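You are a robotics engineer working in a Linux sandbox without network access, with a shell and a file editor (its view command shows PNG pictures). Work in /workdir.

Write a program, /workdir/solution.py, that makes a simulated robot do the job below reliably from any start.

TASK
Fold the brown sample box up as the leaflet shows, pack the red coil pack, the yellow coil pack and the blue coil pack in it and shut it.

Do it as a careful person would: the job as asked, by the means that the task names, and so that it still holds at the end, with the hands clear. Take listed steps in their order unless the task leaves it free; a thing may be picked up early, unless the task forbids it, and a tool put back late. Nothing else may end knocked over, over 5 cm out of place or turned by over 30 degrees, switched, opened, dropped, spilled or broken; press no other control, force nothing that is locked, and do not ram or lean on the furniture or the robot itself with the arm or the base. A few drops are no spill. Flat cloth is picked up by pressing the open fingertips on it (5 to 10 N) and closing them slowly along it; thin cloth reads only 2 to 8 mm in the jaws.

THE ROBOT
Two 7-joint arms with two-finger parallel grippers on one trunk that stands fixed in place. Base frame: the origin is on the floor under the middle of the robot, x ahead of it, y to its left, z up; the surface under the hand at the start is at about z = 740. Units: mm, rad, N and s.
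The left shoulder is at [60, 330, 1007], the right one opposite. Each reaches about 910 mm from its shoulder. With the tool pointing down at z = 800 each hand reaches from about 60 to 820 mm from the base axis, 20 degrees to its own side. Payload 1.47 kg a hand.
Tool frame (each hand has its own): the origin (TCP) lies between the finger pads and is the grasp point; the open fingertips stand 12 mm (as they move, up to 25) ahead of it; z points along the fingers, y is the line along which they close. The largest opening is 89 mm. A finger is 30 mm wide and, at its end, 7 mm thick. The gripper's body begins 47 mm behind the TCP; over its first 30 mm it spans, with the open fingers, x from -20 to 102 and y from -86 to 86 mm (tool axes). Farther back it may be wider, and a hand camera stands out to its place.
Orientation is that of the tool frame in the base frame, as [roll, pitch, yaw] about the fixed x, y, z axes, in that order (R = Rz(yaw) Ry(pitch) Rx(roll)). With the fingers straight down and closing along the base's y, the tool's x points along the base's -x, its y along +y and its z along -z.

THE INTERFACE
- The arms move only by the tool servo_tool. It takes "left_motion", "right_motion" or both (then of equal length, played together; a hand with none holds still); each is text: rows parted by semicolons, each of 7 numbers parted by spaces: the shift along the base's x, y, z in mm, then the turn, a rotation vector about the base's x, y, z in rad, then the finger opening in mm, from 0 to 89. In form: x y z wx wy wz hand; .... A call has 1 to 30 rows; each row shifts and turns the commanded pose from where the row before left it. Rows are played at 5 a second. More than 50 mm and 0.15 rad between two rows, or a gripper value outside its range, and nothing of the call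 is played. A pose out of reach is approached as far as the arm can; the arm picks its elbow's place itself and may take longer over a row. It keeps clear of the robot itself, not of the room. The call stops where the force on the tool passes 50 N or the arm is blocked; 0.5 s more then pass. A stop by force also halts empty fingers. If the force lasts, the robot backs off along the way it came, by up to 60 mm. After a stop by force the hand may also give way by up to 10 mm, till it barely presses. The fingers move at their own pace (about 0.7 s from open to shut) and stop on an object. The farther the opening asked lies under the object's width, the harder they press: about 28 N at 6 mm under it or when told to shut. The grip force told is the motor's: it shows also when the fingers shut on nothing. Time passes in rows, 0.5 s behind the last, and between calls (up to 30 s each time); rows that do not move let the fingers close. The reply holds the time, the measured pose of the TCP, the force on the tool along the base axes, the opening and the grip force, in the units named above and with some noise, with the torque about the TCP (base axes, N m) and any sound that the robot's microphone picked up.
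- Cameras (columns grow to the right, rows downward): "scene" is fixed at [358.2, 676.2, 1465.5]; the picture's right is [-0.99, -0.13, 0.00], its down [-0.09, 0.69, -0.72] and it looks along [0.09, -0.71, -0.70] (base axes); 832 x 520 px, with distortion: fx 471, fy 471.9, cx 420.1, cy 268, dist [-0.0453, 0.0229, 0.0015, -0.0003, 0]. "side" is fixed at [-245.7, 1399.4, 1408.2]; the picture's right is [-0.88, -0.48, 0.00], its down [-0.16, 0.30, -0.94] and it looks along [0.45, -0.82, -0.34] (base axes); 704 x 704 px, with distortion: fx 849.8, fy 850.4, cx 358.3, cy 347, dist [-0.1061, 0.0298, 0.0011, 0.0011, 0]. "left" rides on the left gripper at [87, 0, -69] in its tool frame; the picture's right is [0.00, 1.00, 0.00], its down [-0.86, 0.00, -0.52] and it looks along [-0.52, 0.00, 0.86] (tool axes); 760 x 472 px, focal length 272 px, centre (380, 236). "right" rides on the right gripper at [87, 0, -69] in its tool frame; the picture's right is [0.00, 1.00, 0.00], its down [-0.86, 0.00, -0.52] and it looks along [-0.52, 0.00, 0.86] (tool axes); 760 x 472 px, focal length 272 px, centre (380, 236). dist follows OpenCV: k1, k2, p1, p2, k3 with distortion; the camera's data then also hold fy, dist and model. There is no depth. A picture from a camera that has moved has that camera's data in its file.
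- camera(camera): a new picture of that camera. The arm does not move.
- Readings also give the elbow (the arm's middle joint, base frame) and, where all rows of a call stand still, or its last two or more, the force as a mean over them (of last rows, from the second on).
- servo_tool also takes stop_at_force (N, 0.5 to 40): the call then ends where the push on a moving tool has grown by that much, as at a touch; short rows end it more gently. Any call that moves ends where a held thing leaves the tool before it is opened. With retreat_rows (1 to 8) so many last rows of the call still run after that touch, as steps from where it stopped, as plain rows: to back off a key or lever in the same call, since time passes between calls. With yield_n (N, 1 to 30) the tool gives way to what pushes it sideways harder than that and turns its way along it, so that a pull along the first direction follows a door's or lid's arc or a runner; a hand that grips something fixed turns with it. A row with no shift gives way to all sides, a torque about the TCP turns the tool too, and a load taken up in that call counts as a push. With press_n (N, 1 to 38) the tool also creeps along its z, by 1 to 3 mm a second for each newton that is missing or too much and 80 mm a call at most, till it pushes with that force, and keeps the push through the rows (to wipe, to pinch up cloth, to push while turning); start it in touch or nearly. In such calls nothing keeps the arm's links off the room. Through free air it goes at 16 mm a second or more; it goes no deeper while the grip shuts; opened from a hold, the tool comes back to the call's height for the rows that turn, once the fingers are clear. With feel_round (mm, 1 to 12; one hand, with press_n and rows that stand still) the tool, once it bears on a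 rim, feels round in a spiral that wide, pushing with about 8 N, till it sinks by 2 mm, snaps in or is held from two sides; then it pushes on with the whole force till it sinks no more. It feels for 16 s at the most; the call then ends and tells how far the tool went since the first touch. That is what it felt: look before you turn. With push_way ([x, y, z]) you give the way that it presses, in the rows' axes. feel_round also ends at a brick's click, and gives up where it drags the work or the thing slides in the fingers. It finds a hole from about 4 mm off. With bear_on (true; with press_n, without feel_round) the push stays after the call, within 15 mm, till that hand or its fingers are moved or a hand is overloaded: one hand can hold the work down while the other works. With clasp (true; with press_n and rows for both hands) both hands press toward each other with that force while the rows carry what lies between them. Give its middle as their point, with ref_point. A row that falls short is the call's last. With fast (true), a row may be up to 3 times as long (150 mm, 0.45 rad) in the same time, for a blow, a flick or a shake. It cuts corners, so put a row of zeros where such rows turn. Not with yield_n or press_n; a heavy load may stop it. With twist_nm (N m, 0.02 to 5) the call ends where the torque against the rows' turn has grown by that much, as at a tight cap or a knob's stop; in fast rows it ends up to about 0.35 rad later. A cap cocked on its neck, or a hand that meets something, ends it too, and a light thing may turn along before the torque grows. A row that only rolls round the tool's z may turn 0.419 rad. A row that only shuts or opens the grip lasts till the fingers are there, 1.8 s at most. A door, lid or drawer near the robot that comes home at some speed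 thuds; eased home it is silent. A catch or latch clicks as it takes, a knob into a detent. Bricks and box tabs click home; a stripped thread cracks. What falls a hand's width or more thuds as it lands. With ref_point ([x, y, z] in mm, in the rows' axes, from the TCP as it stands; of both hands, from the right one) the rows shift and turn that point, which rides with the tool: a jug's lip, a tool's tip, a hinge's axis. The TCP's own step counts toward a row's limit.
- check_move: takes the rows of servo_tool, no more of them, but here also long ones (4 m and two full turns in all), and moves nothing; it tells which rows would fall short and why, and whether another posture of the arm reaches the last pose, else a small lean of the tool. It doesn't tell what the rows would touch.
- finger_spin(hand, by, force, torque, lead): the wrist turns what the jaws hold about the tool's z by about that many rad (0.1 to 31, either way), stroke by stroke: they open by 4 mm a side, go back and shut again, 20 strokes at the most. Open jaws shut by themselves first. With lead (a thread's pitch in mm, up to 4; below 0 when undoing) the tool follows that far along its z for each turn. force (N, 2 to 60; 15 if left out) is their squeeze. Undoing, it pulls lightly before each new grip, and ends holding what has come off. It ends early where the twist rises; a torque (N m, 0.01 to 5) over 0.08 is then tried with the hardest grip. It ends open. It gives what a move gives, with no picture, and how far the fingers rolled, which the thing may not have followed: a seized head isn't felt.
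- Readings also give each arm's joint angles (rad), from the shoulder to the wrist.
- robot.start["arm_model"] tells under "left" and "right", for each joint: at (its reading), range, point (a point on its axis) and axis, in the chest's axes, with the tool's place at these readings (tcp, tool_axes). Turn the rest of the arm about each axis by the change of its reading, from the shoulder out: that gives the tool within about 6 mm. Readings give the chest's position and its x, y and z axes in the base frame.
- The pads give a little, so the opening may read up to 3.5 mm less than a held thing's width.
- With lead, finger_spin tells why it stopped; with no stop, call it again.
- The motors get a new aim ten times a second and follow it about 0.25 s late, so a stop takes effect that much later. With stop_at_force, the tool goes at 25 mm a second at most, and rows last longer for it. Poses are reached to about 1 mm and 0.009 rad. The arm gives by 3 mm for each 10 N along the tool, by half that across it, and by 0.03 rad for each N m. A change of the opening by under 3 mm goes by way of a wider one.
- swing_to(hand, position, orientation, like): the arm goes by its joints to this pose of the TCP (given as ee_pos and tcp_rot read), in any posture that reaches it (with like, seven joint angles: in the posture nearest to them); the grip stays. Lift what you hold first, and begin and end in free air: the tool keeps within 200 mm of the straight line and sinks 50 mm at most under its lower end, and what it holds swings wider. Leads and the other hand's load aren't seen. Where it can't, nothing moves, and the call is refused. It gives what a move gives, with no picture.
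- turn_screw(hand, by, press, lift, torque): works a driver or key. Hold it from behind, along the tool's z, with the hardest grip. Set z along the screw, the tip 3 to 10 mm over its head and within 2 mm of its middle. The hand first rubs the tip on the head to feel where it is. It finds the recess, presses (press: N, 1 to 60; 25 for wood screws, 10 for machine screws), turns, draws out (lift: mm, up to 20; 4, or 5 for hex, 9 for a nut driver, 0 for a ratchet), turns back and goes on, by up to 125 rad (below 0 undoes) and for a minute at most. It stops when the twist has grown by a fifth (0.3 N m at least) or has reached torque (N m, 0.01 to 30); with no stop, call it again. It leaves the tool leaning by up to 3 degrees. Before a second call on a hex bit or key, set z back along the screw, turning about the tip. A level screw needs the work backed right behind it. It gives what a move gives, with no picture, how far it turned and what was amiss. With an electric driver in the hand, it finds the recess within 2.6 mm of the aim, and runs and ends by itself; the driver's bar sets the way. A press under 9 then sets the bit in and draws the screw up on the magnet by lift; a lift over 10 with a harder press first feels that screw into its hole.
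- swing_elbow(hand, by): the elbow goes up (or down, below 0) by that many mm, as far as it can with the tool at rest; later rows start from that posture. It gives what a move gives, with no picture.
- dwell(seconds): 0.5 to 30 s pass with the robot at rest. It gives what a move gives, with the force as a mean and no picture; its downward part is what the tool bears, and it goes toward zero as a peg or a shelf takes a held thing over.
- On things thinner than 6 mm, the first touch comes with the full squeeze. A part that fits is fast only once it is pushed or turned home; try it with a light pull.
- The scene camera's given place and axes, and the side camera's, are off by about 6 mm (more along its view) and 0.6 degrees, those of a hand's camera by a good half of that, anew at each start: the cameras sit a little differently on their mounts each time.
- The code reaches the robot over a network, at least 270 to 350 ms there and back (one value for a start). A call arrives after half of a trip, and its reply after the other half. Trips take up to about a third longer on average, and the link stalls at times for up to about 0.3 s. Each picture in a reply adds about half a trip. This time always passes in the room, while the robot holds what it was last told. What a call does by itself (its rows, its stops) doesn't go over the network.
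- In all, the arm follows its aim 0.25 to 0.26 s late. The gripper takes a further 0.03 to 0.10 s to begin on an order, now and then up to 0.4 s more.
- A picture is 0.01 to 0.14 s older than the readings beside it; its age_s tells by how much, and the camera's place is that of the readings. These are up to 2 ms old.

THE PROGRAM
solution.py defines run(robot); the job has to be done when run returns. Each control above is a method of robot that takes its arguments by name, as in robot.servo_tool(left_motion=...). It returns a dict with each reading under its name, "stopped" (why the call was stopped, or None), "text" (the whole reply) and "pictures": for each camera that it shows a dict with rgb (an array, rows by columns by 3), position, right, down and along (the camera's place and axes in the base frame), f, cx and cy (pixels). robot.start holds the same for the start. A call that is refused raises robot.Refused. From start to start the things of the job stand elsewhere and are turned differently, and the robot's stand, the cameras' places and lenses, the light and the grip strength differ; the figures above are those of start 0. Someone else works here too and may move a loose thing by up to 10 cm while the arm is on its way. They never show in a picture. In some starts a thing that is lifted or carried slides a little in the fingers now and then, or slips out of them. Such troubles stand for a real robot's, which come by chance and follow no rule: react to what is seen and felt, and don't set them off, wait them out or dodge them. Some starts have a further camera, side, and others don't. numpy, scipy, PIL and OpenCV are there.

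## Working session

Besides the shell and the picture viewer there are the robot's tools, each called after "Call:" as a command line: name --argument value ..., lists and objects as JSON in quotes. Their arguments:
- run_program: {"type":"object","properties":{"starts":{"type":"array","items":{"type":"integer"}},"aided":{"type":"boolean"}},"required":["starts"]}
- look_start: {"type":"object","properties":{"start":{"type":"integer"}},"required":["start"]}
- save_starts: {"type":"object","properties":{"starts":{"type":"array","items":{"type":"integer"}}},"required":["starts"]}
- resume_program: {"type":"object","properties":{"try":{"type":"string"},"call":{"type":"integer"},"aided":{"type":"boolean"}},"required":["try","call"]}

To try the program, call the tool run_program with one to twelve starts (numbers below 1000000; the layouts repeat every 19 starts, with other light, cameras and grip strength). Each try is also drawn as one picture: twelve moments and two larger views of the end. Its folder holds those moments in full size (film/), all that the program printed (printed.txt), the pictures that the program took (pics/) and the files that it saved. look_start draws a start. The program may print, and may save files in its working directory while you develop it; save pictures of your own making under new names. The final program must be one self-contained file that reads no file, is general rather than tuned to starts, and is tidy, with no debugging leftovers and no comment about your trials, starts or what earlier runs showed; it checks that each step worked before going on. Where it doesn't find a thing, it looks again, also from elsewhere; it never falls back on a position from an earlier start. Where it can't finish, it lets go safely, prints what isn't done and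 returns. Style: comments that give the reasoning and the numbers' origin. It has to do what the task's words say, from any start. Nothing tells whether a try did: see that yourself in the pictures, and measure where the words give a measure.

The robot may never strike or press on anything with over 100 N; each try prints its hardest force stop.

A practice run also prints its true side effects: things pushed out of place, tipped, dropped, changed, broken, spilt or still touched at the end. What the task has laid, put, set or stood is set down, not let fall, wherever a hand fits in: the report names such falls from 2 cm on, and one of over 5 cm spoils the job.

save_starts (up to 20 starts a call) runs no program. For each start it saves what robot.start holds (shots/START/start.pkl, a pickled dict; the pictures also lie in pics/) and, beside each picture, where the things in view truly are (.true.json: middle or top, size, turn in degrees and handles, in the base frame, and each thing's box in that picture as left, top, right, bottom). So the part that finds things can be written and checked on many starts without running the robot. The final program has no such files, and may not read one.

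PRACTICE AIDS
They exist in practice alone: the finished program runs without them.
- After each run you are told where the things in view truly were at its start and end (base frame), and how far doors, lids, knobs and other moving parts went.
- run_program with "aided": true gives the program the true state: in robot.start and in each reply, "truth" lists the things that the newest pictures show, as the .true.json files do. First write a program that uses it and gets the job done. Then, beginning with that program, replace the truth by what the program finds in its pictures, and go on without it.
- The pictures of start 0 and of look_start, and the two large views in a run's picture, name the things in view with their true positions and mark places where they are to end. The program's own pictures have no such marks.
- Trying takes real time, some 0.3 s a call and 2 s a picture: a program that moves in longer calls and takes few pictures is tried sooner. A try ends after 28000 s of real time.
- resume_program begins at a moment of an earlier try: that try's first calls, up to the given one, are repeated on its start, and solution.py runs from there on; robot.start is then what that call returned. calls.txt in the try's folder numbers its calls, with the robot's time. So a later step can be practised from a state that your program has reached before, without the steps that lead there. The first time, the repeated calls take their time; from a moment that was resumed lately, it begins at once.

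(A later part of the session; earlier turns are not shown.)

```bash
cd /workdir; cat src/10_box.py src/30_arms.py
```

```text
"""Fold the sample box as its leaflet shows, pack the three coil packs in it and shut it.

The leaflet's steps: 2 sides up, 3 front ears in, 4 front wall up, 5 inner wall rolled over
until its tabs are in their slots, 6 back ears in, 7 back wall up, 8 wings and flap of the lid
folded, 9 lid shut with wings and flap inside.

The box is followed with a model of its hinged panels, whose outline is fitted to the edges
between brown card and green table in the pictures. Units are mm, degrees, N and s.
"""
from collections import namedtuple
from contextlib import suppress

import cv2
import numpy as np
from scipy.optimize import least_squares
from scipy.spatial.transform import Rotation

X, Y, Z = np.eye(3)
HANDS = ('left', 'right')
TABLE = 740.0


class Failed(Exception):
    """A step could not be done; the text says why."""


def turn(axis, degrees):
    """Rotation matrix about a unit axis."""
    return cv2.Rodrigues(np.radians(degrees) * np.asarray(axis, float))[0]


def tool_axes(attitude):
    """Axes with z pointing down, turned by a yaw and then leaned toward x and y."""
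    yaw, lean_x, lean_y = attitude
    return turn((-lean_y, lean_x, 0), 1) @ turn(Z, yaw) @ np.diag([1.0, -1.0, -1.0])


def cos(degrees):
    return np.cos(np.radians(degrees))


def sin(degrees):
    return np.sin(np.radians(degrees))


# ---------------------------------------------------------------------------------------------
# The box. Its frame has the origin on the table under the middle of the floor, u toward the
# right side and v toward the lid. All sizes are measured on the flat blank.

CARD = 3.0                                    # thickness; the creases turn about its middle
SIDE_U, WING_U, EAR_V = 86.5, 82.2, 88.1
FRONT_V, TOP_V, INNER_V, INNER_END, TAB_END = -91.6, -139.6, -146.5, -192.1, -195.1
BACK_V, LID_V, FLAP_V, FLAP_END = 91.7, 139.1, 312.1, 350.6
SIDE_END, WING_END, FRONT_EAR_END, BACK_EAR_END = 134.0, 121.4, -148.0, 142.3
SIGN = {'left': -1, 'right': 1}


def panel_table():
    """name: (parent, point on the crease, direction away from the crease, convex outline)."""
    def across(half):
        return half + [(-u, v) for u, v in half[::-1]]

    # Floor and back wall both turn about the back crease, so that either may lie on the table.
    panels = {
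        'floor': (None, (0, BACK_V), -Y, across([(SIDE_U, FRONT_V), (SIDE_U, BACK_V)])),
        'front wall': ('floor', (0, FRONT_V), -Y, across([(87, FRONT_V), (87, TOP_V)])),
        'wall top': ('front wall', (0, TOP_V), -Y, across([(87, TOP_V), (87, INNER_V)])),
        'inner wall': ('wall top', (0, INNER_V), -Y, across([(83, INNER_V), (80.5, INNER_END)])),
        'back wall': (None, (0, BACK_V), Y, across([(86, BACK_V), (86, LID_V)])),
        'lid': ('back wall', (0, LID_V), Y, across([(WING_U, LID_V), (WING_U, FLAP_V)])),
        'flap': ('lid', (0, FLAP_V), Y, across([(76, FLAP_V), (65, FLAP_END)])),
    }
    for side, s in SIGN.items():
        outlines = {
            'side': [(SIDE_U, -EAR_V), (SIDE_END, -EAR_V), (SIDE_END, EAR_V), (SIDE_U, EAR_V)],
            'front ear': [(89, -EAR_V), (132, -EAR_V), (132, -127.5), (122, FRONT_EAR_END),
                          (89, FRONT_EAR_END)],
            'back ear': [(89, EAR_V), (132, EAR_V), (132, 122), (122, BACK_EAR_END),
                         (89, BACK_EAR_END)],
            'wing': [(WING_U, 145), (90, 148), (100, 155), (110, 168), (WING_END, 188),
                     (WING_END, 289), (WING_U, 303.5)],
            'tab': [(30, INNER_END), (63, INNER_END), (63, TAB_END), (30, TAB_END)],
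        }
        creases = {
            'side': ('floor', (s * SIDE_U, 0), s * X),
            'front ear': (side + ' side', (0, -EAR_V), -Y),
            'back ear': (side + ' side', (0, EAR_V), Y),
            'wing': ('lid', (s * WING_U, 0), s * X),
            'tab': ('inner wall', (0, INNER_END), -Y),
        }
        for part, outline in outlines.items():
            panels[side + ' ' + part] = (*creases[part], [(s * u, v) for u, v in outline])
    return panels


PANELS = panel_table()
CORNERS = [np.array([(u, v, z) for z in (0, CARD) for u, v in panel[3]], float)
           for panel in PANELS.values()]
PLACE = ('x', 'y', 'yaw')


def panel_frames(state):
    """For each panel, the rotation and shift from the flat blank's coordinates to the base's.

    A state holds the box's place, its creases' angles, the cameras' errors and the table's map."""
    frames = {None: (turn(Z, state['yaw']), np.array([state['x'], state['y'], TABLE]))}
    for name, (parent, (u, v), out, _) in PANELS.items():
        R, t = frames[parent]
        crease = np.array([u, v, CARD / 2])
        fold = turn((out[1], -out[0], 0), state[name])
        frames[name] = (R @ fold, t + R @ (crease - fold @ crease))
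    return frames


def box_corners(state):
    """The corners of all panels in the base frame, one array a panel."""
    frames = panel_frames(state)
    return [corners @ frames[name][0].T + frames[name][1] for name, corners in zip(PANELS, CORNERS)]


# ---------------------------------------------------------------------------------------------
# Moving. A pose is (x, y, z of the TCP, yaw, lean toward x, lean toward y, opening): the yaw is
# the side that the hand's camera is on, and the lean is the wrist's away from the vertical.

OPEN = 89.0
SHOULDER = {'left': np.array([60.0, 330.0]), 'right': np.array([60.0, -330.0])}


def tips_ahead(opening):
    """The fingers swing on 55 mm links: their tips are 12 mm ahead of the TCP open, 25 mm shut."""
    return np.sqrt(55.0 ** 2 - (opening / 2 - 9.0) ** 2) - 30.0


def bearing(hand, point):
    """The direction from a shoulder to a point; the wrist turns 178 degrees either way from it."""
    x, y = point[:2] - SHOULDER[hand]
    return np.degrees(np.arctan2(y, x))


class Arms:
    """Moves both hands through poses, and keeps their newest readings and the clicks heard."""

    def __init__(self, robot):
        self.robot, self.reading, self.clicks, self.aim = robot, robot.start, 0, {}
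        self.offset = dict.fromkeys(HANDS, np.zeros(3))     # of each arm's readings from the truth
        for hand in HANDS:
            wrist = -SIGN[hand] * np.degrees(self.reading[hand + '_joint angles'][6])
            yaw = bearing(hand, self.tcp(hand)) + wrist
            self.aim[hand] = np.array([0, 0, 0, yaw, 0, 0, OPEN])
            self.sync(hand)

    def tcp(self, hand):
        return self.reading[hand + '_ee_pos'] + self.offset[hand]

    def axes(self, hand):
        return Rotation.from_euler('xyz', self.reading[hand + '_tcp_rot']).as_matrix()

    def force(self, hand):
        return np.array(self.reading[hand + '_contact_force'], float)

    def opening(self, hand):
        return float(self.reading[hand + '_opening'])

    def sync(self, hand):
        """Take the measured pose as the one that the next rows start from."""
        axes, old = self.axes(hand), self.aim[hand]
        lean = -axes[:2, 2] * np.degrees(1 / np.sinc(np.arccos(np.clip(-axes[2, 2], -1, 1)) / np.pi))
        x = turn((lean[1], -lean[0], 0), 1) @ axes[:, 0]
        yaw = old[3] + (np.degrees(np.arctan2(x[1], x[0])) - old[3] + 180) % 360 - 180
        self.aim[hand] = np.r_[self.tcp(hand), yaw, lean, old[6]]

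    def note(self, reply):
        self.reading = reply
        heard = [line for line in reply['text'].splitlines() if line.startswith('heard')]
        self.clicks += ''.join(heard).count('click')

    def wait(self, seconds):
        self.note(self.robot.dwell(seconds=seconds))

    def move(self, step=40.0, settle=0, carry=False, **named):
        """Move through the poses given as left= and right=, by at most `step` mm a row, and then
        stand for `settle` rows. Other arguments go to servo_tool. Tells whether it was stopped."""
        ways = {hand: np.atleast_2d(named.pop(hand)) for hand in HANDS if hand in named}
        track = {hand: [self.aim[hand]] for hand in ways}
        for i in range(max(map(len, ways.values()))):
            goals = {hand: way[min(i, len(way) - 1)] for hand, way in ways.items()}
            changes = [goals[hand] - track[hand][-1] for hand in ways]
            count = int(max(max(np.linalg.norm(d[:3]) / step, (abs(d[3]) + np.hypot(*d[4:6])) / 7.5)
                            for d in changes) + 0.999) or 1
            for hand, change in zip(ways, changes):
                track[hand] += [goals[hand] - np.r_[change[:6], 0] * (1 - j / count)
                                for j in range(1, count + 1)]
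        track = {hand: poses + poses[-1:] * settle for hand, poses in track.items()}
        done, total = 0, len(next(iter(track.values()))) - 1
        while done < total:
            chunk = {hand: poses[done:done + 31] for hand, poses in track.items()}
            self.note(self.robot.servo_tool(
                **{hand + '_motion': self.rows(poses) for hand, poses in chunk.items()}, **named))
            text, stopped = self.reading['text'], self.reading['stopped']
            for hand in ways:
                self.aim[hand] = chunk[hand][-1]
                if stopped or 'press_n' in named or 'out of reach' in text:
                    self.sync(hand)
            if stopped and 'held thing left' in text and not carry and not named:
                # Card that springs away from between the fingers is no loss: go on.
                row = done + int(text.split('stopped in row ')[1].split()[0])
                return self.move(step=45, **{h: track[h][min(row, total):] for h in ways})
            if stopped and 'passed its limit' in text:
                raise Failed('the hand ran against something')
            if stopped:
                return True
            if 'out of reach' in text and self.off({h: chunk[h][-1] for h in ways}) > 12:
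                raise Failed('the hand cannot reach its place')
            done += 30
        return False

    @staticmethod
    def rows(poses):
        rows = []
        for a, b in zip(poses, poses[1:]):
            twist = Rotation.from_matrix(tool_axes(b[3:6]) @ tool_axes(a[3:6]).T).as_rotvec()
            rows.append(' '.join('%.5f' % value for value in np.r_[b[:3] - a[:3], twist, b[6]]))
        return ';'.join(rows)

    def place(self, step=40.0, **ways):
        """Move through free air, then take out what is left of the servo's error."""
        self.move(step=step, settle=2, **ways)
        goals = {hand: np.atleast_2d(way)[-1] for hand, way in ways.items()}
        for _ in range(2):
            for hand in goals:
                self.sync(hand)
            if self.off(goals) < 0.5:
                return
            self.move(step=10, settle=2, **goals)
        if self.off(goals) > 4:
            raise Failed('the hand cannot reach its place')

    def off(self, goals):
        return max(np.linalg.norm(self.tcp(hand) - goal[:3]) for hand, goal in goals.items())

    def straighten(self, hand):
        """In free air, bring the elbow back into the upright plane through shoulder and hand.
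        It drifts out of that plane, and then winds the first joint up as it passes the shoulder."""
        joints = np.degrees(self.reading[hand + '_joint angles'])
        if abs(joints[2]) > 20:
            toward, (elbow, wrist) = bearing(hand, self.tcp(hand)), joints[[3, 5]]
            like = (SIGN[hand] * toward, 180 - elbow - wrist, 0, elbow, 0, wrist,
                    SIGN[hand] * (toward - self.aim[hand][3]))
            self.note(self.robot.swing_to(hand=hand, position=list(self.reading[hand + '_ee_pos']),
                                          orientation=list(self.reading[hand + '_tcp_rot']),
                                          like=np.radians(like).tolist()))
            self.sync(hand)

    def shifted(self, hand, by=(0, 0, 0), opening=None):
        aim = self.aim[hand]
        return np.r_[aim[:3] + by, aim[3:6], aim[6] if opening is None else opening]

    def grip(self, hand, opening):
        self.move(settle=3, **{hand: self.shifted(hand, opening=opening)})
```

```bash
cd /workdir; cat src/40_plan.py; head -c 20000 src/50_job.py
```

```text
# ---------------------------------------------------------------------------------------------
# Planning where the blank is folded and how it gets there.

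# What the blank and the fingers round its edges cover. The side toward the leaflet has room for
# the knuckles too, which stand 60 mm farther out than a pad.
WORK_OUTLINE = [(-90, -222), (110, -222), (195, -150), (195, 150), (175, 310), (110, 378),
                (-90, 378), (-150, 310), (-150, -150)]
WORK_AREA = np.array([(u, v, 0) for u in range(-150, 196, 15) for v in range(-222, 379, 15)
                      if cv2.pointPolygonTest(np.int32(WORK_OUTLINE), (u, v), False) >= 0])
# Straight stretches of the blank's two ends, where a finger can bear on it: (u, v).
CLASP_SPOTS = {'left': [(0, FLAP_END), (-45, FLAP_END), (45, FLAP_END)],
               'right': [(u, INNER_END) for u in (0, -20, 20, -72, 72)]
                        + [(-105, FRONT_EAR_END), (105, FRONT_EAR_END)]}


def placed(points, place):
    """Points of the box's frame in the base frame, with the box at (x, y, yaw)."""
    return np.asarray(points, float) @ turn(Z, place[2]).T + (place[0], place[1], TABLE)


def patch(u, v, half_width, start, end):
    """A grid of points beyond the blank's end at (u, v)."""
    return [(u + a, v + np.sign(v) * b, 0) for a in np.linspace(-half_width, half_width, 5)
            for b in np.linspace(start, end, 6)]


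def reach_to_spare(place):
    """The right hand's farthest job is the right side; pointing down it reaches 700 mm."""
    return 695 - np.linalg.norm(placed((94, -35, 0), place)[:2] - SHOULDER['right'])


def is_workable(place, room):
    return (read_map(room, placed(WORK_AREA, place)).min() >= 0 and reach_to_spare(place) >= -5
            and 375 <= place[0] <= 490 and place[1] >= 0 and abs(place[2]) <= 9)


def work_place(room):
    """The place with room all round that is nearest to where both hands work at ease."""
    def cost(place):
        tight = max(0, 15 - read_map(room, placed(WORK_AREA, place)).min())
        return (20 * tight + 20 * max(0, -reach_to_spare(place)) + 5 * abs(place[2])
                + np.hypot(place[0] - 400, place[1] - 130))

    return np.array(min(((x, y, yaw) for x in range(330, 481, 6) for y in range(40, 281, 8)
                         for yaw in (0, -3, 3, -6, 6)), key=cost), float)


def drag_goal(place, room):
    """Where the blank is to go from here; None if it can stay."""
    if is_workable(place, room):
        return None
    goal = work_place(room)
    return goal if np.abs((goal - place) * (1, 1, 3)).max() > 12 else None


def clasp_spot(hand, place, room):
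    """The spot with the most room for the finger, and then for the hand above it."""
    def merit(spot):
        finger, hand_above = (read_map(room, placed(patch(*spot, *size), place)).min()
                              for size in ((8, 6, 38), (40, 6, 100)))
        return 10 * min(finger, 15) + np.clip(hand_above, -20, 20) - 0.05 * abs(spot[0])

    return max(CLASP_SPOTS[hand], key=merit)


def drag_path(start, goal, spots, room, room_for_card):
    """Places from start to goal, bowed out as far as it takes to keep off other things."""
    share = np.linspace(0, 1, 13)[1:, None]
    card = np.concatenate([np.linspace(c, np.roll(c, 1, 0), 4).reshape(-1, 3) for c in CORNERS])
    fingers = sum((patch(*spot, 8, 0, 32) for spot in spots), [])

    def path(bow):
        return start + share * (goal - start) + np.sin(np.pi * share) * (*bow, 0)

    def cost(bow):
        gaps = [read_map(space, placed(points, place)).min() for place in path(bow)
                for space, points in ((room_for_card, card), (room, fingers))]
        return (np.maximum(0, 20 - np.array(gaps)) ** 2).sum() + np.hypot(*bow)

    return path(min(((x, y) for x in range(-60, 61, 20) for y in range(-60, 61, 20)), key=cost))


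# ---------------------------------------------------------------------------------------------
# The job. Points and attitudes are in the box's frame, and points are those of the fingertips.

BACK_CREASE = np.array([0, BACK_V, CARD / 2])
WALL_V = -88.0                                # middle of the rolled front wall, which is 10 thick
WALL_TOP = 51.0
STOPS = {'front wall': 90, 'back wall': 90, 'lid': 92}     # where these meet the tray
DOWN = (0, 0, 0)
# Friction under 32 N stands most of the 15 N with which the other hand pushes at an edge.
HOLD = dict(press_n=32, push_way=[0, 0, -1], bear_on=True)
PARK = {'left': (0, 400, 280), 'right': (0, -360, 280)}
# Where a hand's camera sees the part that it works on against the table: tips and attitude.
SEE_SIDES = (0, -90, 115), (-90, 0, 0)
SEE_FRONT = (0, -130, 150), DOWN
SEE_BACK = (0, 110, 150), (90, 0, 0)
SEE_WINGS = (0, 300, 130), (90, 0, 0)
SEE_FLAT_FLAP = (40, 380, 150), DOWN
SEE_FLAP = (40, 300, 150), DOWN
SEE_LID = {'left': (0, 290, 200), 'right': (0, -150, 170)}
# For the first look round: yaw, height, and how far along y from the blank each hand is.
SURVEY_STATIONS = [(-90, 260, 230, -130), (-90, 110, 200, -100), (0, 110, 300, 0),
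                   (0, 160, 230, -130), (90, 110, 330, 30), (90, 220, 230, -130)]
# The packs lie across the tray, at these v. A finger is 12 mm thick where it goes between two of
# them and 16 mm at the front wall's top; behind the last one it passes between the back ears.
PACK_PLACES = {'red': -45.0, 'yellow': 7.0, 'blue': 59.0}
GRIP_DEPTH = 17.0                             # most of a pack's height, for a firm hold


def finger_toward(yaw, out):
    """Which finger, +1 or -1 along the tool's y, is on this side of the hand."""
    return 1 if tool_axes((yaw, 0, 0))[:, 1] @ out > 0 else -1


def on_panel(crease, out, radius, angle):
    """A point on the outer face of a panel that stands at this angle."""
    return (crease + out * (radius * cos(angle) + CARD / 2 * sin(angle))
            + Z * (radius * sin(angle) + CARD / 2 * (1 - cos(angle))))


def on_inner_wall(angle, radius):
    """A point on the outer face of the inner wall, rolled by this angle from upright over the
    standing front wall. The crease on the front wall gives first, the other one after it."""
    def way(a):
        return np.array([0, sin(a), cos(a)])

    top = min(max(angle - 13, 0.6 * angle), 88)
    return (0, -90.4, 49.7) + 7 * way(top) + radius * way(angle) + CARD / 2 * way(angle - 90)


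def on_lid(back_wall, lid, radius, off):
    """A point `off` outside the lid's middle plane, at these angles of the two creases."""
    def way(a):
        return np.array([0, cos(a), sin(a)])

    return (BACK_CREASE + (LID_V - BACK_V) * way(back_wall) + radius * way(back_wall + lid)
            + off * way(back_wall + lid - 90))


class Job:
    def __init__(self, robot):
        self.robot, self.arms, self.box = robot, Arms(robot), first_guess()
        self.holding = None                   # the hand that presses the box down, and where
        self.carrying = None                  # the pose where the pack in the hand was taken
        self.room = self.room_for_card = None

    # ----- the box's frame

    @property
    def place(self):
        return np.array([self.box[key] for key in PLACE])

    def way(self, direction):
        return turn(Z, self.box['yaw']) @ np.asarray(direction, float)

    def local(self, point):
        return turn(Z, -self.box['yaw']) @ (point - placed((0, 0, 0), self.place))

    def pose(self, tip, attitude, opening, finger=0, place=None):
        """The pose that puts the tips' middle, or the pad's end of one finger, on this point."""
        place = self.place if place is None else place
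        attitude = np.r_[attitude[0] + place[2], turn(Z, place[2])[:2, :2] @ attitude[1:]]
        ahead = tool_axes(attitude) @ (0, finger * opening / 2, tips_ahead(opening))
        return np.r_[placed(tip, place) - ahead, attitude, opening]

    def tip(self, hand, finger=0):
        opening = np.clip(self.arms.opening(hand), 0, OPEN)
        ahead = self.arms.axes(hand) @ (0, finger * opening / 2, tips_ahead(opening))
        return self.local(self.arms.tcp(hand) + ahead)

    def risen(self, hand, height):
        """The hand's pose with the tips at this height at least."""
        return self.arms.shifted(hand, Z * max(0, height - self.tip(hand)[2]))

    # ----- looking

    def view(self, camera):
        return View(camera, self.robot.camera(camera=camera)['pictures'][camera])

    def look(self, cameras, creases=()):
        """Measure where the box is and these creases' angles; more cameras help if need be."""
        views = []
        for batch in (cameras, [camera for camera in CAMERA_SPREAD if camera not in cameras]):
            # The camera of a hand that holds the card down is too low to see an outline.
            views += [self.view(camera) for camera in batch if camera not in (self.holding or ())]
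            guesses = [self.box]
            if not self.holding or batch is not cameras:
                guesses.append(search(self.box, views, self.box['yaw'] + np.arange(-48, 49, 4), 150))
            fits = [box for guess in guesses for box in self.readings(guess, views, creases)]
            counts = [agreement(box, views) for box in fits]
            best = int(np.argmax([confirmed - contradicted for confirmed, contradicted in counts]))
            if counts[best][0] > max(50, 2 * counts[best][1]):
                self.box = fits[best]
                if self.holding:
                    hand, v = self.holding
                    if np.linalg.norm(self.tip(hand)[:2] - (0, v)) > 25:
                        raise Failed('the box has moved from under the holding hand')
                return views
        raise Failed('the box is not to be seen in the shape that it should have')

    @staticmethod
    def readings(box, views, creases):
        """Fits from the expected angles and from the best of all: a panel's edge can hide the
        same strip of table at two angles, and only the rest of its outline tells which is true."""
        spreads = {'x': 10, 'y': 10, 'yaw': 3}
        expected = box = fit(box, views, spreads, (12, 6))
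        if 'lid' in creases:
            box = scan(box, views, [{'back wall': a, 'lid': b}
                                    for a in range(40, 91, 10) for b in range(0, 91, 10)])
        for name in creases:
            angles = np.arange(-60 if 'ear' in name else 0, STOPS.get(name, 120) + 1, 5.0)
            box = scan(box, views, [{name: a} for a in angles])
        for guess in (expected, box) if creases else (box,):
            box = fit(guess, views, {**spreads, **dict.fromkeys(creases, 8)})
            yield {**box, **{name: min(box[name], stop) for name, stop in STOPS.items()}}

    def inspect(self, hand, viewpoint, *creases):
        pose = self.pose(*viewpoint, self.arms.aim[hand][6])
        self.arms.move(settle=2, **{hand: [self.risen(hand, viewpoint[0][2] - 25), pose]})
        self.arms.sync(hand)
        self.look([hand], creases)

    def approach(self, ways, cameras, creases=()):
        """Go to poses near the box and look from there; go anew if it has been moved meanwhile."""
        for _ in range(4):
            before = placed(WORK_AREA, self.place)
            self.arms.move(settle=2, **ways())
            self.look(cameras, creases)
            if np.abs(placed(WORK_AREA, self.place) - before).max() < 12:
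                return
        raise Failed('the box does not stay in its place')

    def survey(self):
        """Find the blank, the cameras' errors and the free part of the table.

        Turning a hand turns its camera's error with it, while the blank stays; so pictures
        at three yaws and several heights tell the two apart."""
        all_yaws = np.arange(-180, 180, 4.0)
        views = [View(camera, picture) for camera, picture in self.robot.start['pictures'].items()
                 if camera in CAMERA_SPREAD]
        self.box = search(first_guess(), views, all_yaws, 400)
        middle = (400, np.clip(self.box['y'], 0, 250), 0)     # x = 400 is short of the leaflet
        views = []
        for hand in HANDS:
            self.unwind(hand)
        for yaw, height, *spots in SURVEY_STATIONS:
            self.arms.move(settle=3, **{hand: self.pose((0, v, height), (yaw, 0, 0), OPEN, place=middle)
                                        for hand, v in zip(HANDS, spots)})
            views += [self.view(hand) for hand in HANDS]
        views.append(self.view('scene'))
        box = search(first_guess(), views[6:8] + views[-1:], all_yaws, 400)
        box = fit(box, views, {'x': 20, 'y': 20, 'yaw': 5, **CAMERA_SPREAD}, (16, 8, 4, 2.5, 2.5))
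        green = np.any([is_table(view.table_map(box)) for view in views], 0).astype(np.uint8)
        solid_green = cv2.morphologyEx(green, cv2.MORPH_OPEN, np.ones((7, 7), np.uint8))
        box['table'] = table = painted([MAP_POINTS[solid_green > 0]])
        counts = np.array([agreement(box, [view]) for view in views])
        if counts[:, 0].sum() < 600 or (counts[:, 1] > 0.5 * counts[:, 0] + 20).any():
            raise Failed('the pictures do not agree on where the blank lies')
        self.box = box
        for hand in HANDS:
            self.arms.offset[hand] = np.r_[box[hand][7:], 0]
            self.arms.sync(hand)
            self.arms.straighten(hand)
        blank = cv2.dilate(painted(box_corners(box)), np.ones((5, 5), np.uint8))
        free = cv2.morphologyEx(green | blank, cv2.MORPH_CLOSE, np.ones((3, 3), np.uint8))
        self.room = room_map(free & table)
        # The card may hang over the table's edge, where a finger would find no ground.
        self.room_for_card = room_map(free | cv2.dilate(1 - table, np.ones((7, 7), np.uint8)))

    # ----- holding

    def hold(self, hand, v, attitude, cameras, creases=(), lead_in=()):
        """Press the flat card down with shut fingers, leaning away from the other hand."""
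        if self.holding == (hand, v):
            return
        self.unhold()
        for point in lead_in:
            self.arms.move(**{hand: self.pose(point, attitude, 0)})
        self.approach(lambda: {hand: self.pose((0, v, 80), attitude, 0)}, cameras, creases)
        self.arms.move(settle=1, **{hand: self.pose((0, v, 45), attitude, 0)})
        touched = self.arms.move(step=4, stop_at_force=4, **{hand: self.pose((0, v, -3), attitude, 0)})
        if not touched or self.tip(hand)[2] > 16:
            raise Failed('the holding hand does not find the flat card')
        self.arms.move(settle=4, **{hand: self.arms.shifted(hand)}, **HOLD)
        # The leaning hand pushes sideways too; giving way by its own compliance takes that out.
        relief = 0.3 * self.arms.force(hand) * (1, 1, 0)
        self.arms.move(step=2, settle=2, **{hand: self.arms.shifted(hand, relief)}, **HOLD)
        self.holding = hand, v

    def brace(self, way):
        """Pull the held card this way with 4 N, against a push that is to come. That takes up the
        play in the arm's joints, through which the card would slide and end with a jerk."""
        hand = self.holding[0]
        for _ in range(6):
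            lack = 4 + self.arms.force(hand) @ way
            if lack < 1:
                return
            pulled = self.arms.shifted(hand, way * min(1.5, 0.25 * lack))
            self.arms.move(step=1, settle=1, **{hand: pulled}, **HOLD)

    def unhold(self):
        if self.holding:
            hand, self.holding = self.holding[0], None
            self.arms.move(step=12, settle=1, **{hand: self.arms.shifted(hand, 30 * Z)})
            self.arms.sync(hand)
            self.arms.move(**{hand: self.risen(hand, 80)})

    def hold_floor(self, v, creases=()):
        if self.holding != ('left', v):
            self.arms.move(right=[self.risen('right', 110), self.pose(*SEE_SIDES, OPEN)])
            self.hold('left', v, (90, 0, 28), ['right', 'left'], creases)

    def on_wall(self, tilt, opening, height=20):
        """Astride the front wall, with the tray tipped about the back crease."""
        tip = BACK_CREASE + turn(X, -tilt) @ ((0, WALL_V, height) - BACK_CREASE)
        return self.pose(tip, (0, 0, tilt), opening)

    def pinch_wall(self, hand, creases=(), height=20):
        self.approach(lambda: {hand: self.on_wall(self.box['floor'], 40, 130)}, HANDS, creases)
        tilt = self.box['floor']
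        self.arms.place(**{hand: self.on_wall(tilt, 40, WALL_TOP + 10)})
        if self.arms.move(step=5, stop_at_force=6, **{hand: self.on_wall(tilt, 40, height)}):
            raise Failed('the fingers come down on the front wall')
        self.arms.grip(hand, 0)
        if not 6 < self.arms.opening(hand) < 15:
            raise Failed('the front wall is not between the fingers')

    def release_wall(self, hand, tilt=0):
        self.arms.move(settle=3, **{hand: self.on_wall(tilt, 40)})
        self.arms.move(step=25, **{hand: self.on_wall(tilt, 40, 110)})

    def unwind(self, hand):
        """Rise above the box, as far as a wound-up arm still can, and straighten the arm there."""
        try:
            self.arms.move(**{hand: self.risen(hand, 200)})
        except Failed:
            if self.tip(hand)[2] < 100:
                raise
        self.arms.straighten(hand)

    def travel(self, hand, pose):
        self.unwind(hand)
        self.arms.move(settle=2, **{hand: pose})
        self.arms.straighten(hand)

    def park(self, hand):
        self.travel(hand, self.pose(PARK[hand], DOWN, 40))

    def let_go(self):
        """Put back what is carried, let go of the box and take both hands away from it."""
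        if self.carrying is not None:
            source, self.carrying = np.r_[self.carrying[:6], 0], None
            self.travel('right', source + np.r_[70 * Z, 0, 0, 0, 0])
            self.arms.move(step=5, stop_at_force=5, right=source)
        for hand in HANDS:
            opening = self.arms.opening(hand)
            if opening > self.arms.aim[hand][6] + 3:
                self.arms.grip(hand, min(opening + 12, OPEN))
            if not self.holding or self.holding[0] != hand:
                back = self.arms.shifted(hand, -60 * self.arms.axes(hand)[:, 2])
                with suppress(Failed):        # at the end of its reach, as far as it can
                    self.arms.move(step=15, settle=2, **{hand: back})
                self.arms.sync(hand)
        self.unhold()
        for hand in HANDS:
            self.park(hand)

    # ----- bringing the blank to where both hands reach all of it

    def drag_blank(self):
        """Clasp the blank's two ends between the shut fingers of both hands and slide it."""
        for _ in range(3):
            goal = drag_goal(self.place, self.room)
            if goal is None:
                return
            self.unhold()

            def beside(hand, gap, height, place=None):
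                u, v = spots[hand]
                # A finger is 31 mm wide, and bears on the edge with its narrow side.
                return self.pose((u, v + np.sign(v) * (15.5 + gap), height),
                                 (90 * np.sign(v), 0, 0), 0, place=place)

            def hover():
                spots.update({hand: clasp_spot(hand, self.place, self.room) for hand in HANDS})
                return {hand: beside(hand, 6, 70) for hand in HANDS}

            spots = {}
            self.approach(hover, HANDS)
            self.arms.place(**{hand: beside(hand, 6, 35) for hand in HANDS})
            if self.arms.move(step=5, stop_at_force=6, **{h: beside(h, 6, 0.5) for h in HANDS}):
                if self.tip(max(HANDS, key=lambda h: self.arms.force(h)[2]))[2] > 2:
                    raise Failed('a finger comes down on something beside the blank')
            gap = 0.0
            for _ in range(10):
                for hand in HANDS:
                    if self.tip(hand)[2] > 1.2:       # play in the joints; the edge is only 3 high
                        self.arms.aim[hand][2] = self.arms.tcp(hand)[2]
                self.arms.move(step=3, settle=3, **{h: beside(h, gap, 0.2) for h in HANDS})
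                squeeze = (self.arms.force('left') - self.arms.force('right')) @ self.way(Y) / 2
                if squeeze > 4.5:
                    break
                gap -= 0.7
            else:
                raise Failed('the blank is not between the fingers')
            path = drag_path(self.place, goal, spots.values(), self.room, self.room_for_card)
            # Slowly, because a fingertip that grazes the table at speed stubs on it.
            self.arms.move(step=5, settle=2, **{
                hand: [beside(hand, gap, 0.5, place) for place in path] for hand in HANDS})
            self.box.update(zip(PLACE, goal))
            self.arms.move(step=5, **{hand: beside(hand, 6, 2) for hand in HANDS})
            self.arms.move(settle=2, **{hand: beside(hand, 6, 150) for hand in HANDS})
            self.look(HANDS)
            for hand in HANDS:
                self.unwind(hand)

    # ----- folding

    def pluck(self, hand, name, crease, out, length, yaw):
        """Lift a panel's edge by friction: the pad stands on the table, presses on the edge
        toward the crease and rises. From 45 degrees the panel springs back to about 18."""
        finger, attitude = finger_toward(yaw, out), (yaw, *(3 * out[:2]))
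        inward = [float(c) for c in self.way(-out)]
        R, t = panel_frames(self.box)[name]
        edge = self.local(R @ (crease + out * length) + t) - crease
        reach = edge @ out
        if edge[2] < 4:
            # Only the pad's very end meets this edge, and needs a hard press not to slip. Under
            # that a row of panels curls at its outer creases, 49 mm from the edge.
            press, radius, first, last = 15, min(length, 49), 0, 45
        else:
            press, radius, first, last = 8, np.hypot(reach, edge[2]), np.degrees(edge[2] / length), 50

        def beside(gap, height):
            return self.pose(crease + out * (reach + gap) + Z * height, attitude, OPEN, finger)

        def rise(angles):
            arc = [self.way(radius * (out * cos(a) + Z * sin(a))) for a in angles]
            self.arms.move(press_n=press, push_way=inward,
                           **{hand: [self.arms.shifted(hand, point - arc[0]) for point in arc[1:]]})
            return first + np.degrees(self.tip(hand, finger)[2] / radius)

        self.brace(self.way(out))
        self.arms.move(**{hand: beside(5, 90)})
        self.arms.place(**{hand: beside(5, 12)})
        self.arms.move(step=3, settle=2, **{hand: beside(5, -0.6)})
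        gap = self.tip(hand, finger)[2] - 0.3
        if gap < 2:
            # The finger is to slide on the table with 2.5 N; the arm gives 0.3 mm a newton.
            height = -0.6 - max(gap, 0) + 0.3 * (self.arms.force(hand)[2] - 2.5)
            self.arms.move(settle=3, press_n=5, push_way=inward, **{hand: beside(1, height)})
            tip = self.tip(hand, finger)
            if tip[2] < 1.8 and abs((tip - crease) @ out - reach) < 4:
                angle = rise(first + np.degrees(np.linspace(0, 10, 7) / radius))
                if -self.arms.force(hand) @ inward > press / 2:
                    rise(np.linspace(angle, last, 12 if radius < 60 else 20))
        self.arms.move(step=15, settle=2, **{hand: beside(14, max(12, self.tip(hand, finger)[2]))})
        self.arms.sync(hand)

    def raise_edge(self, hand, names, crease, out, length, yaw, viewpoint):
        """Pluck at a row of panels until the first stays up far enough for a pad to get behind."""
        for _ in range(6):
            if self.box[names[0]] >= 11:
                return
            self.pluck(hand, names[-1], crease, out, length, yaw)
            self.inspect(hand, viewpoint, *names)
        if self.box[names[0]] < 11:
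            raise Failed('the %s does not come up from the table' % names[0])

    def overbend(self, hand, crease, out, length, yaw, 
```

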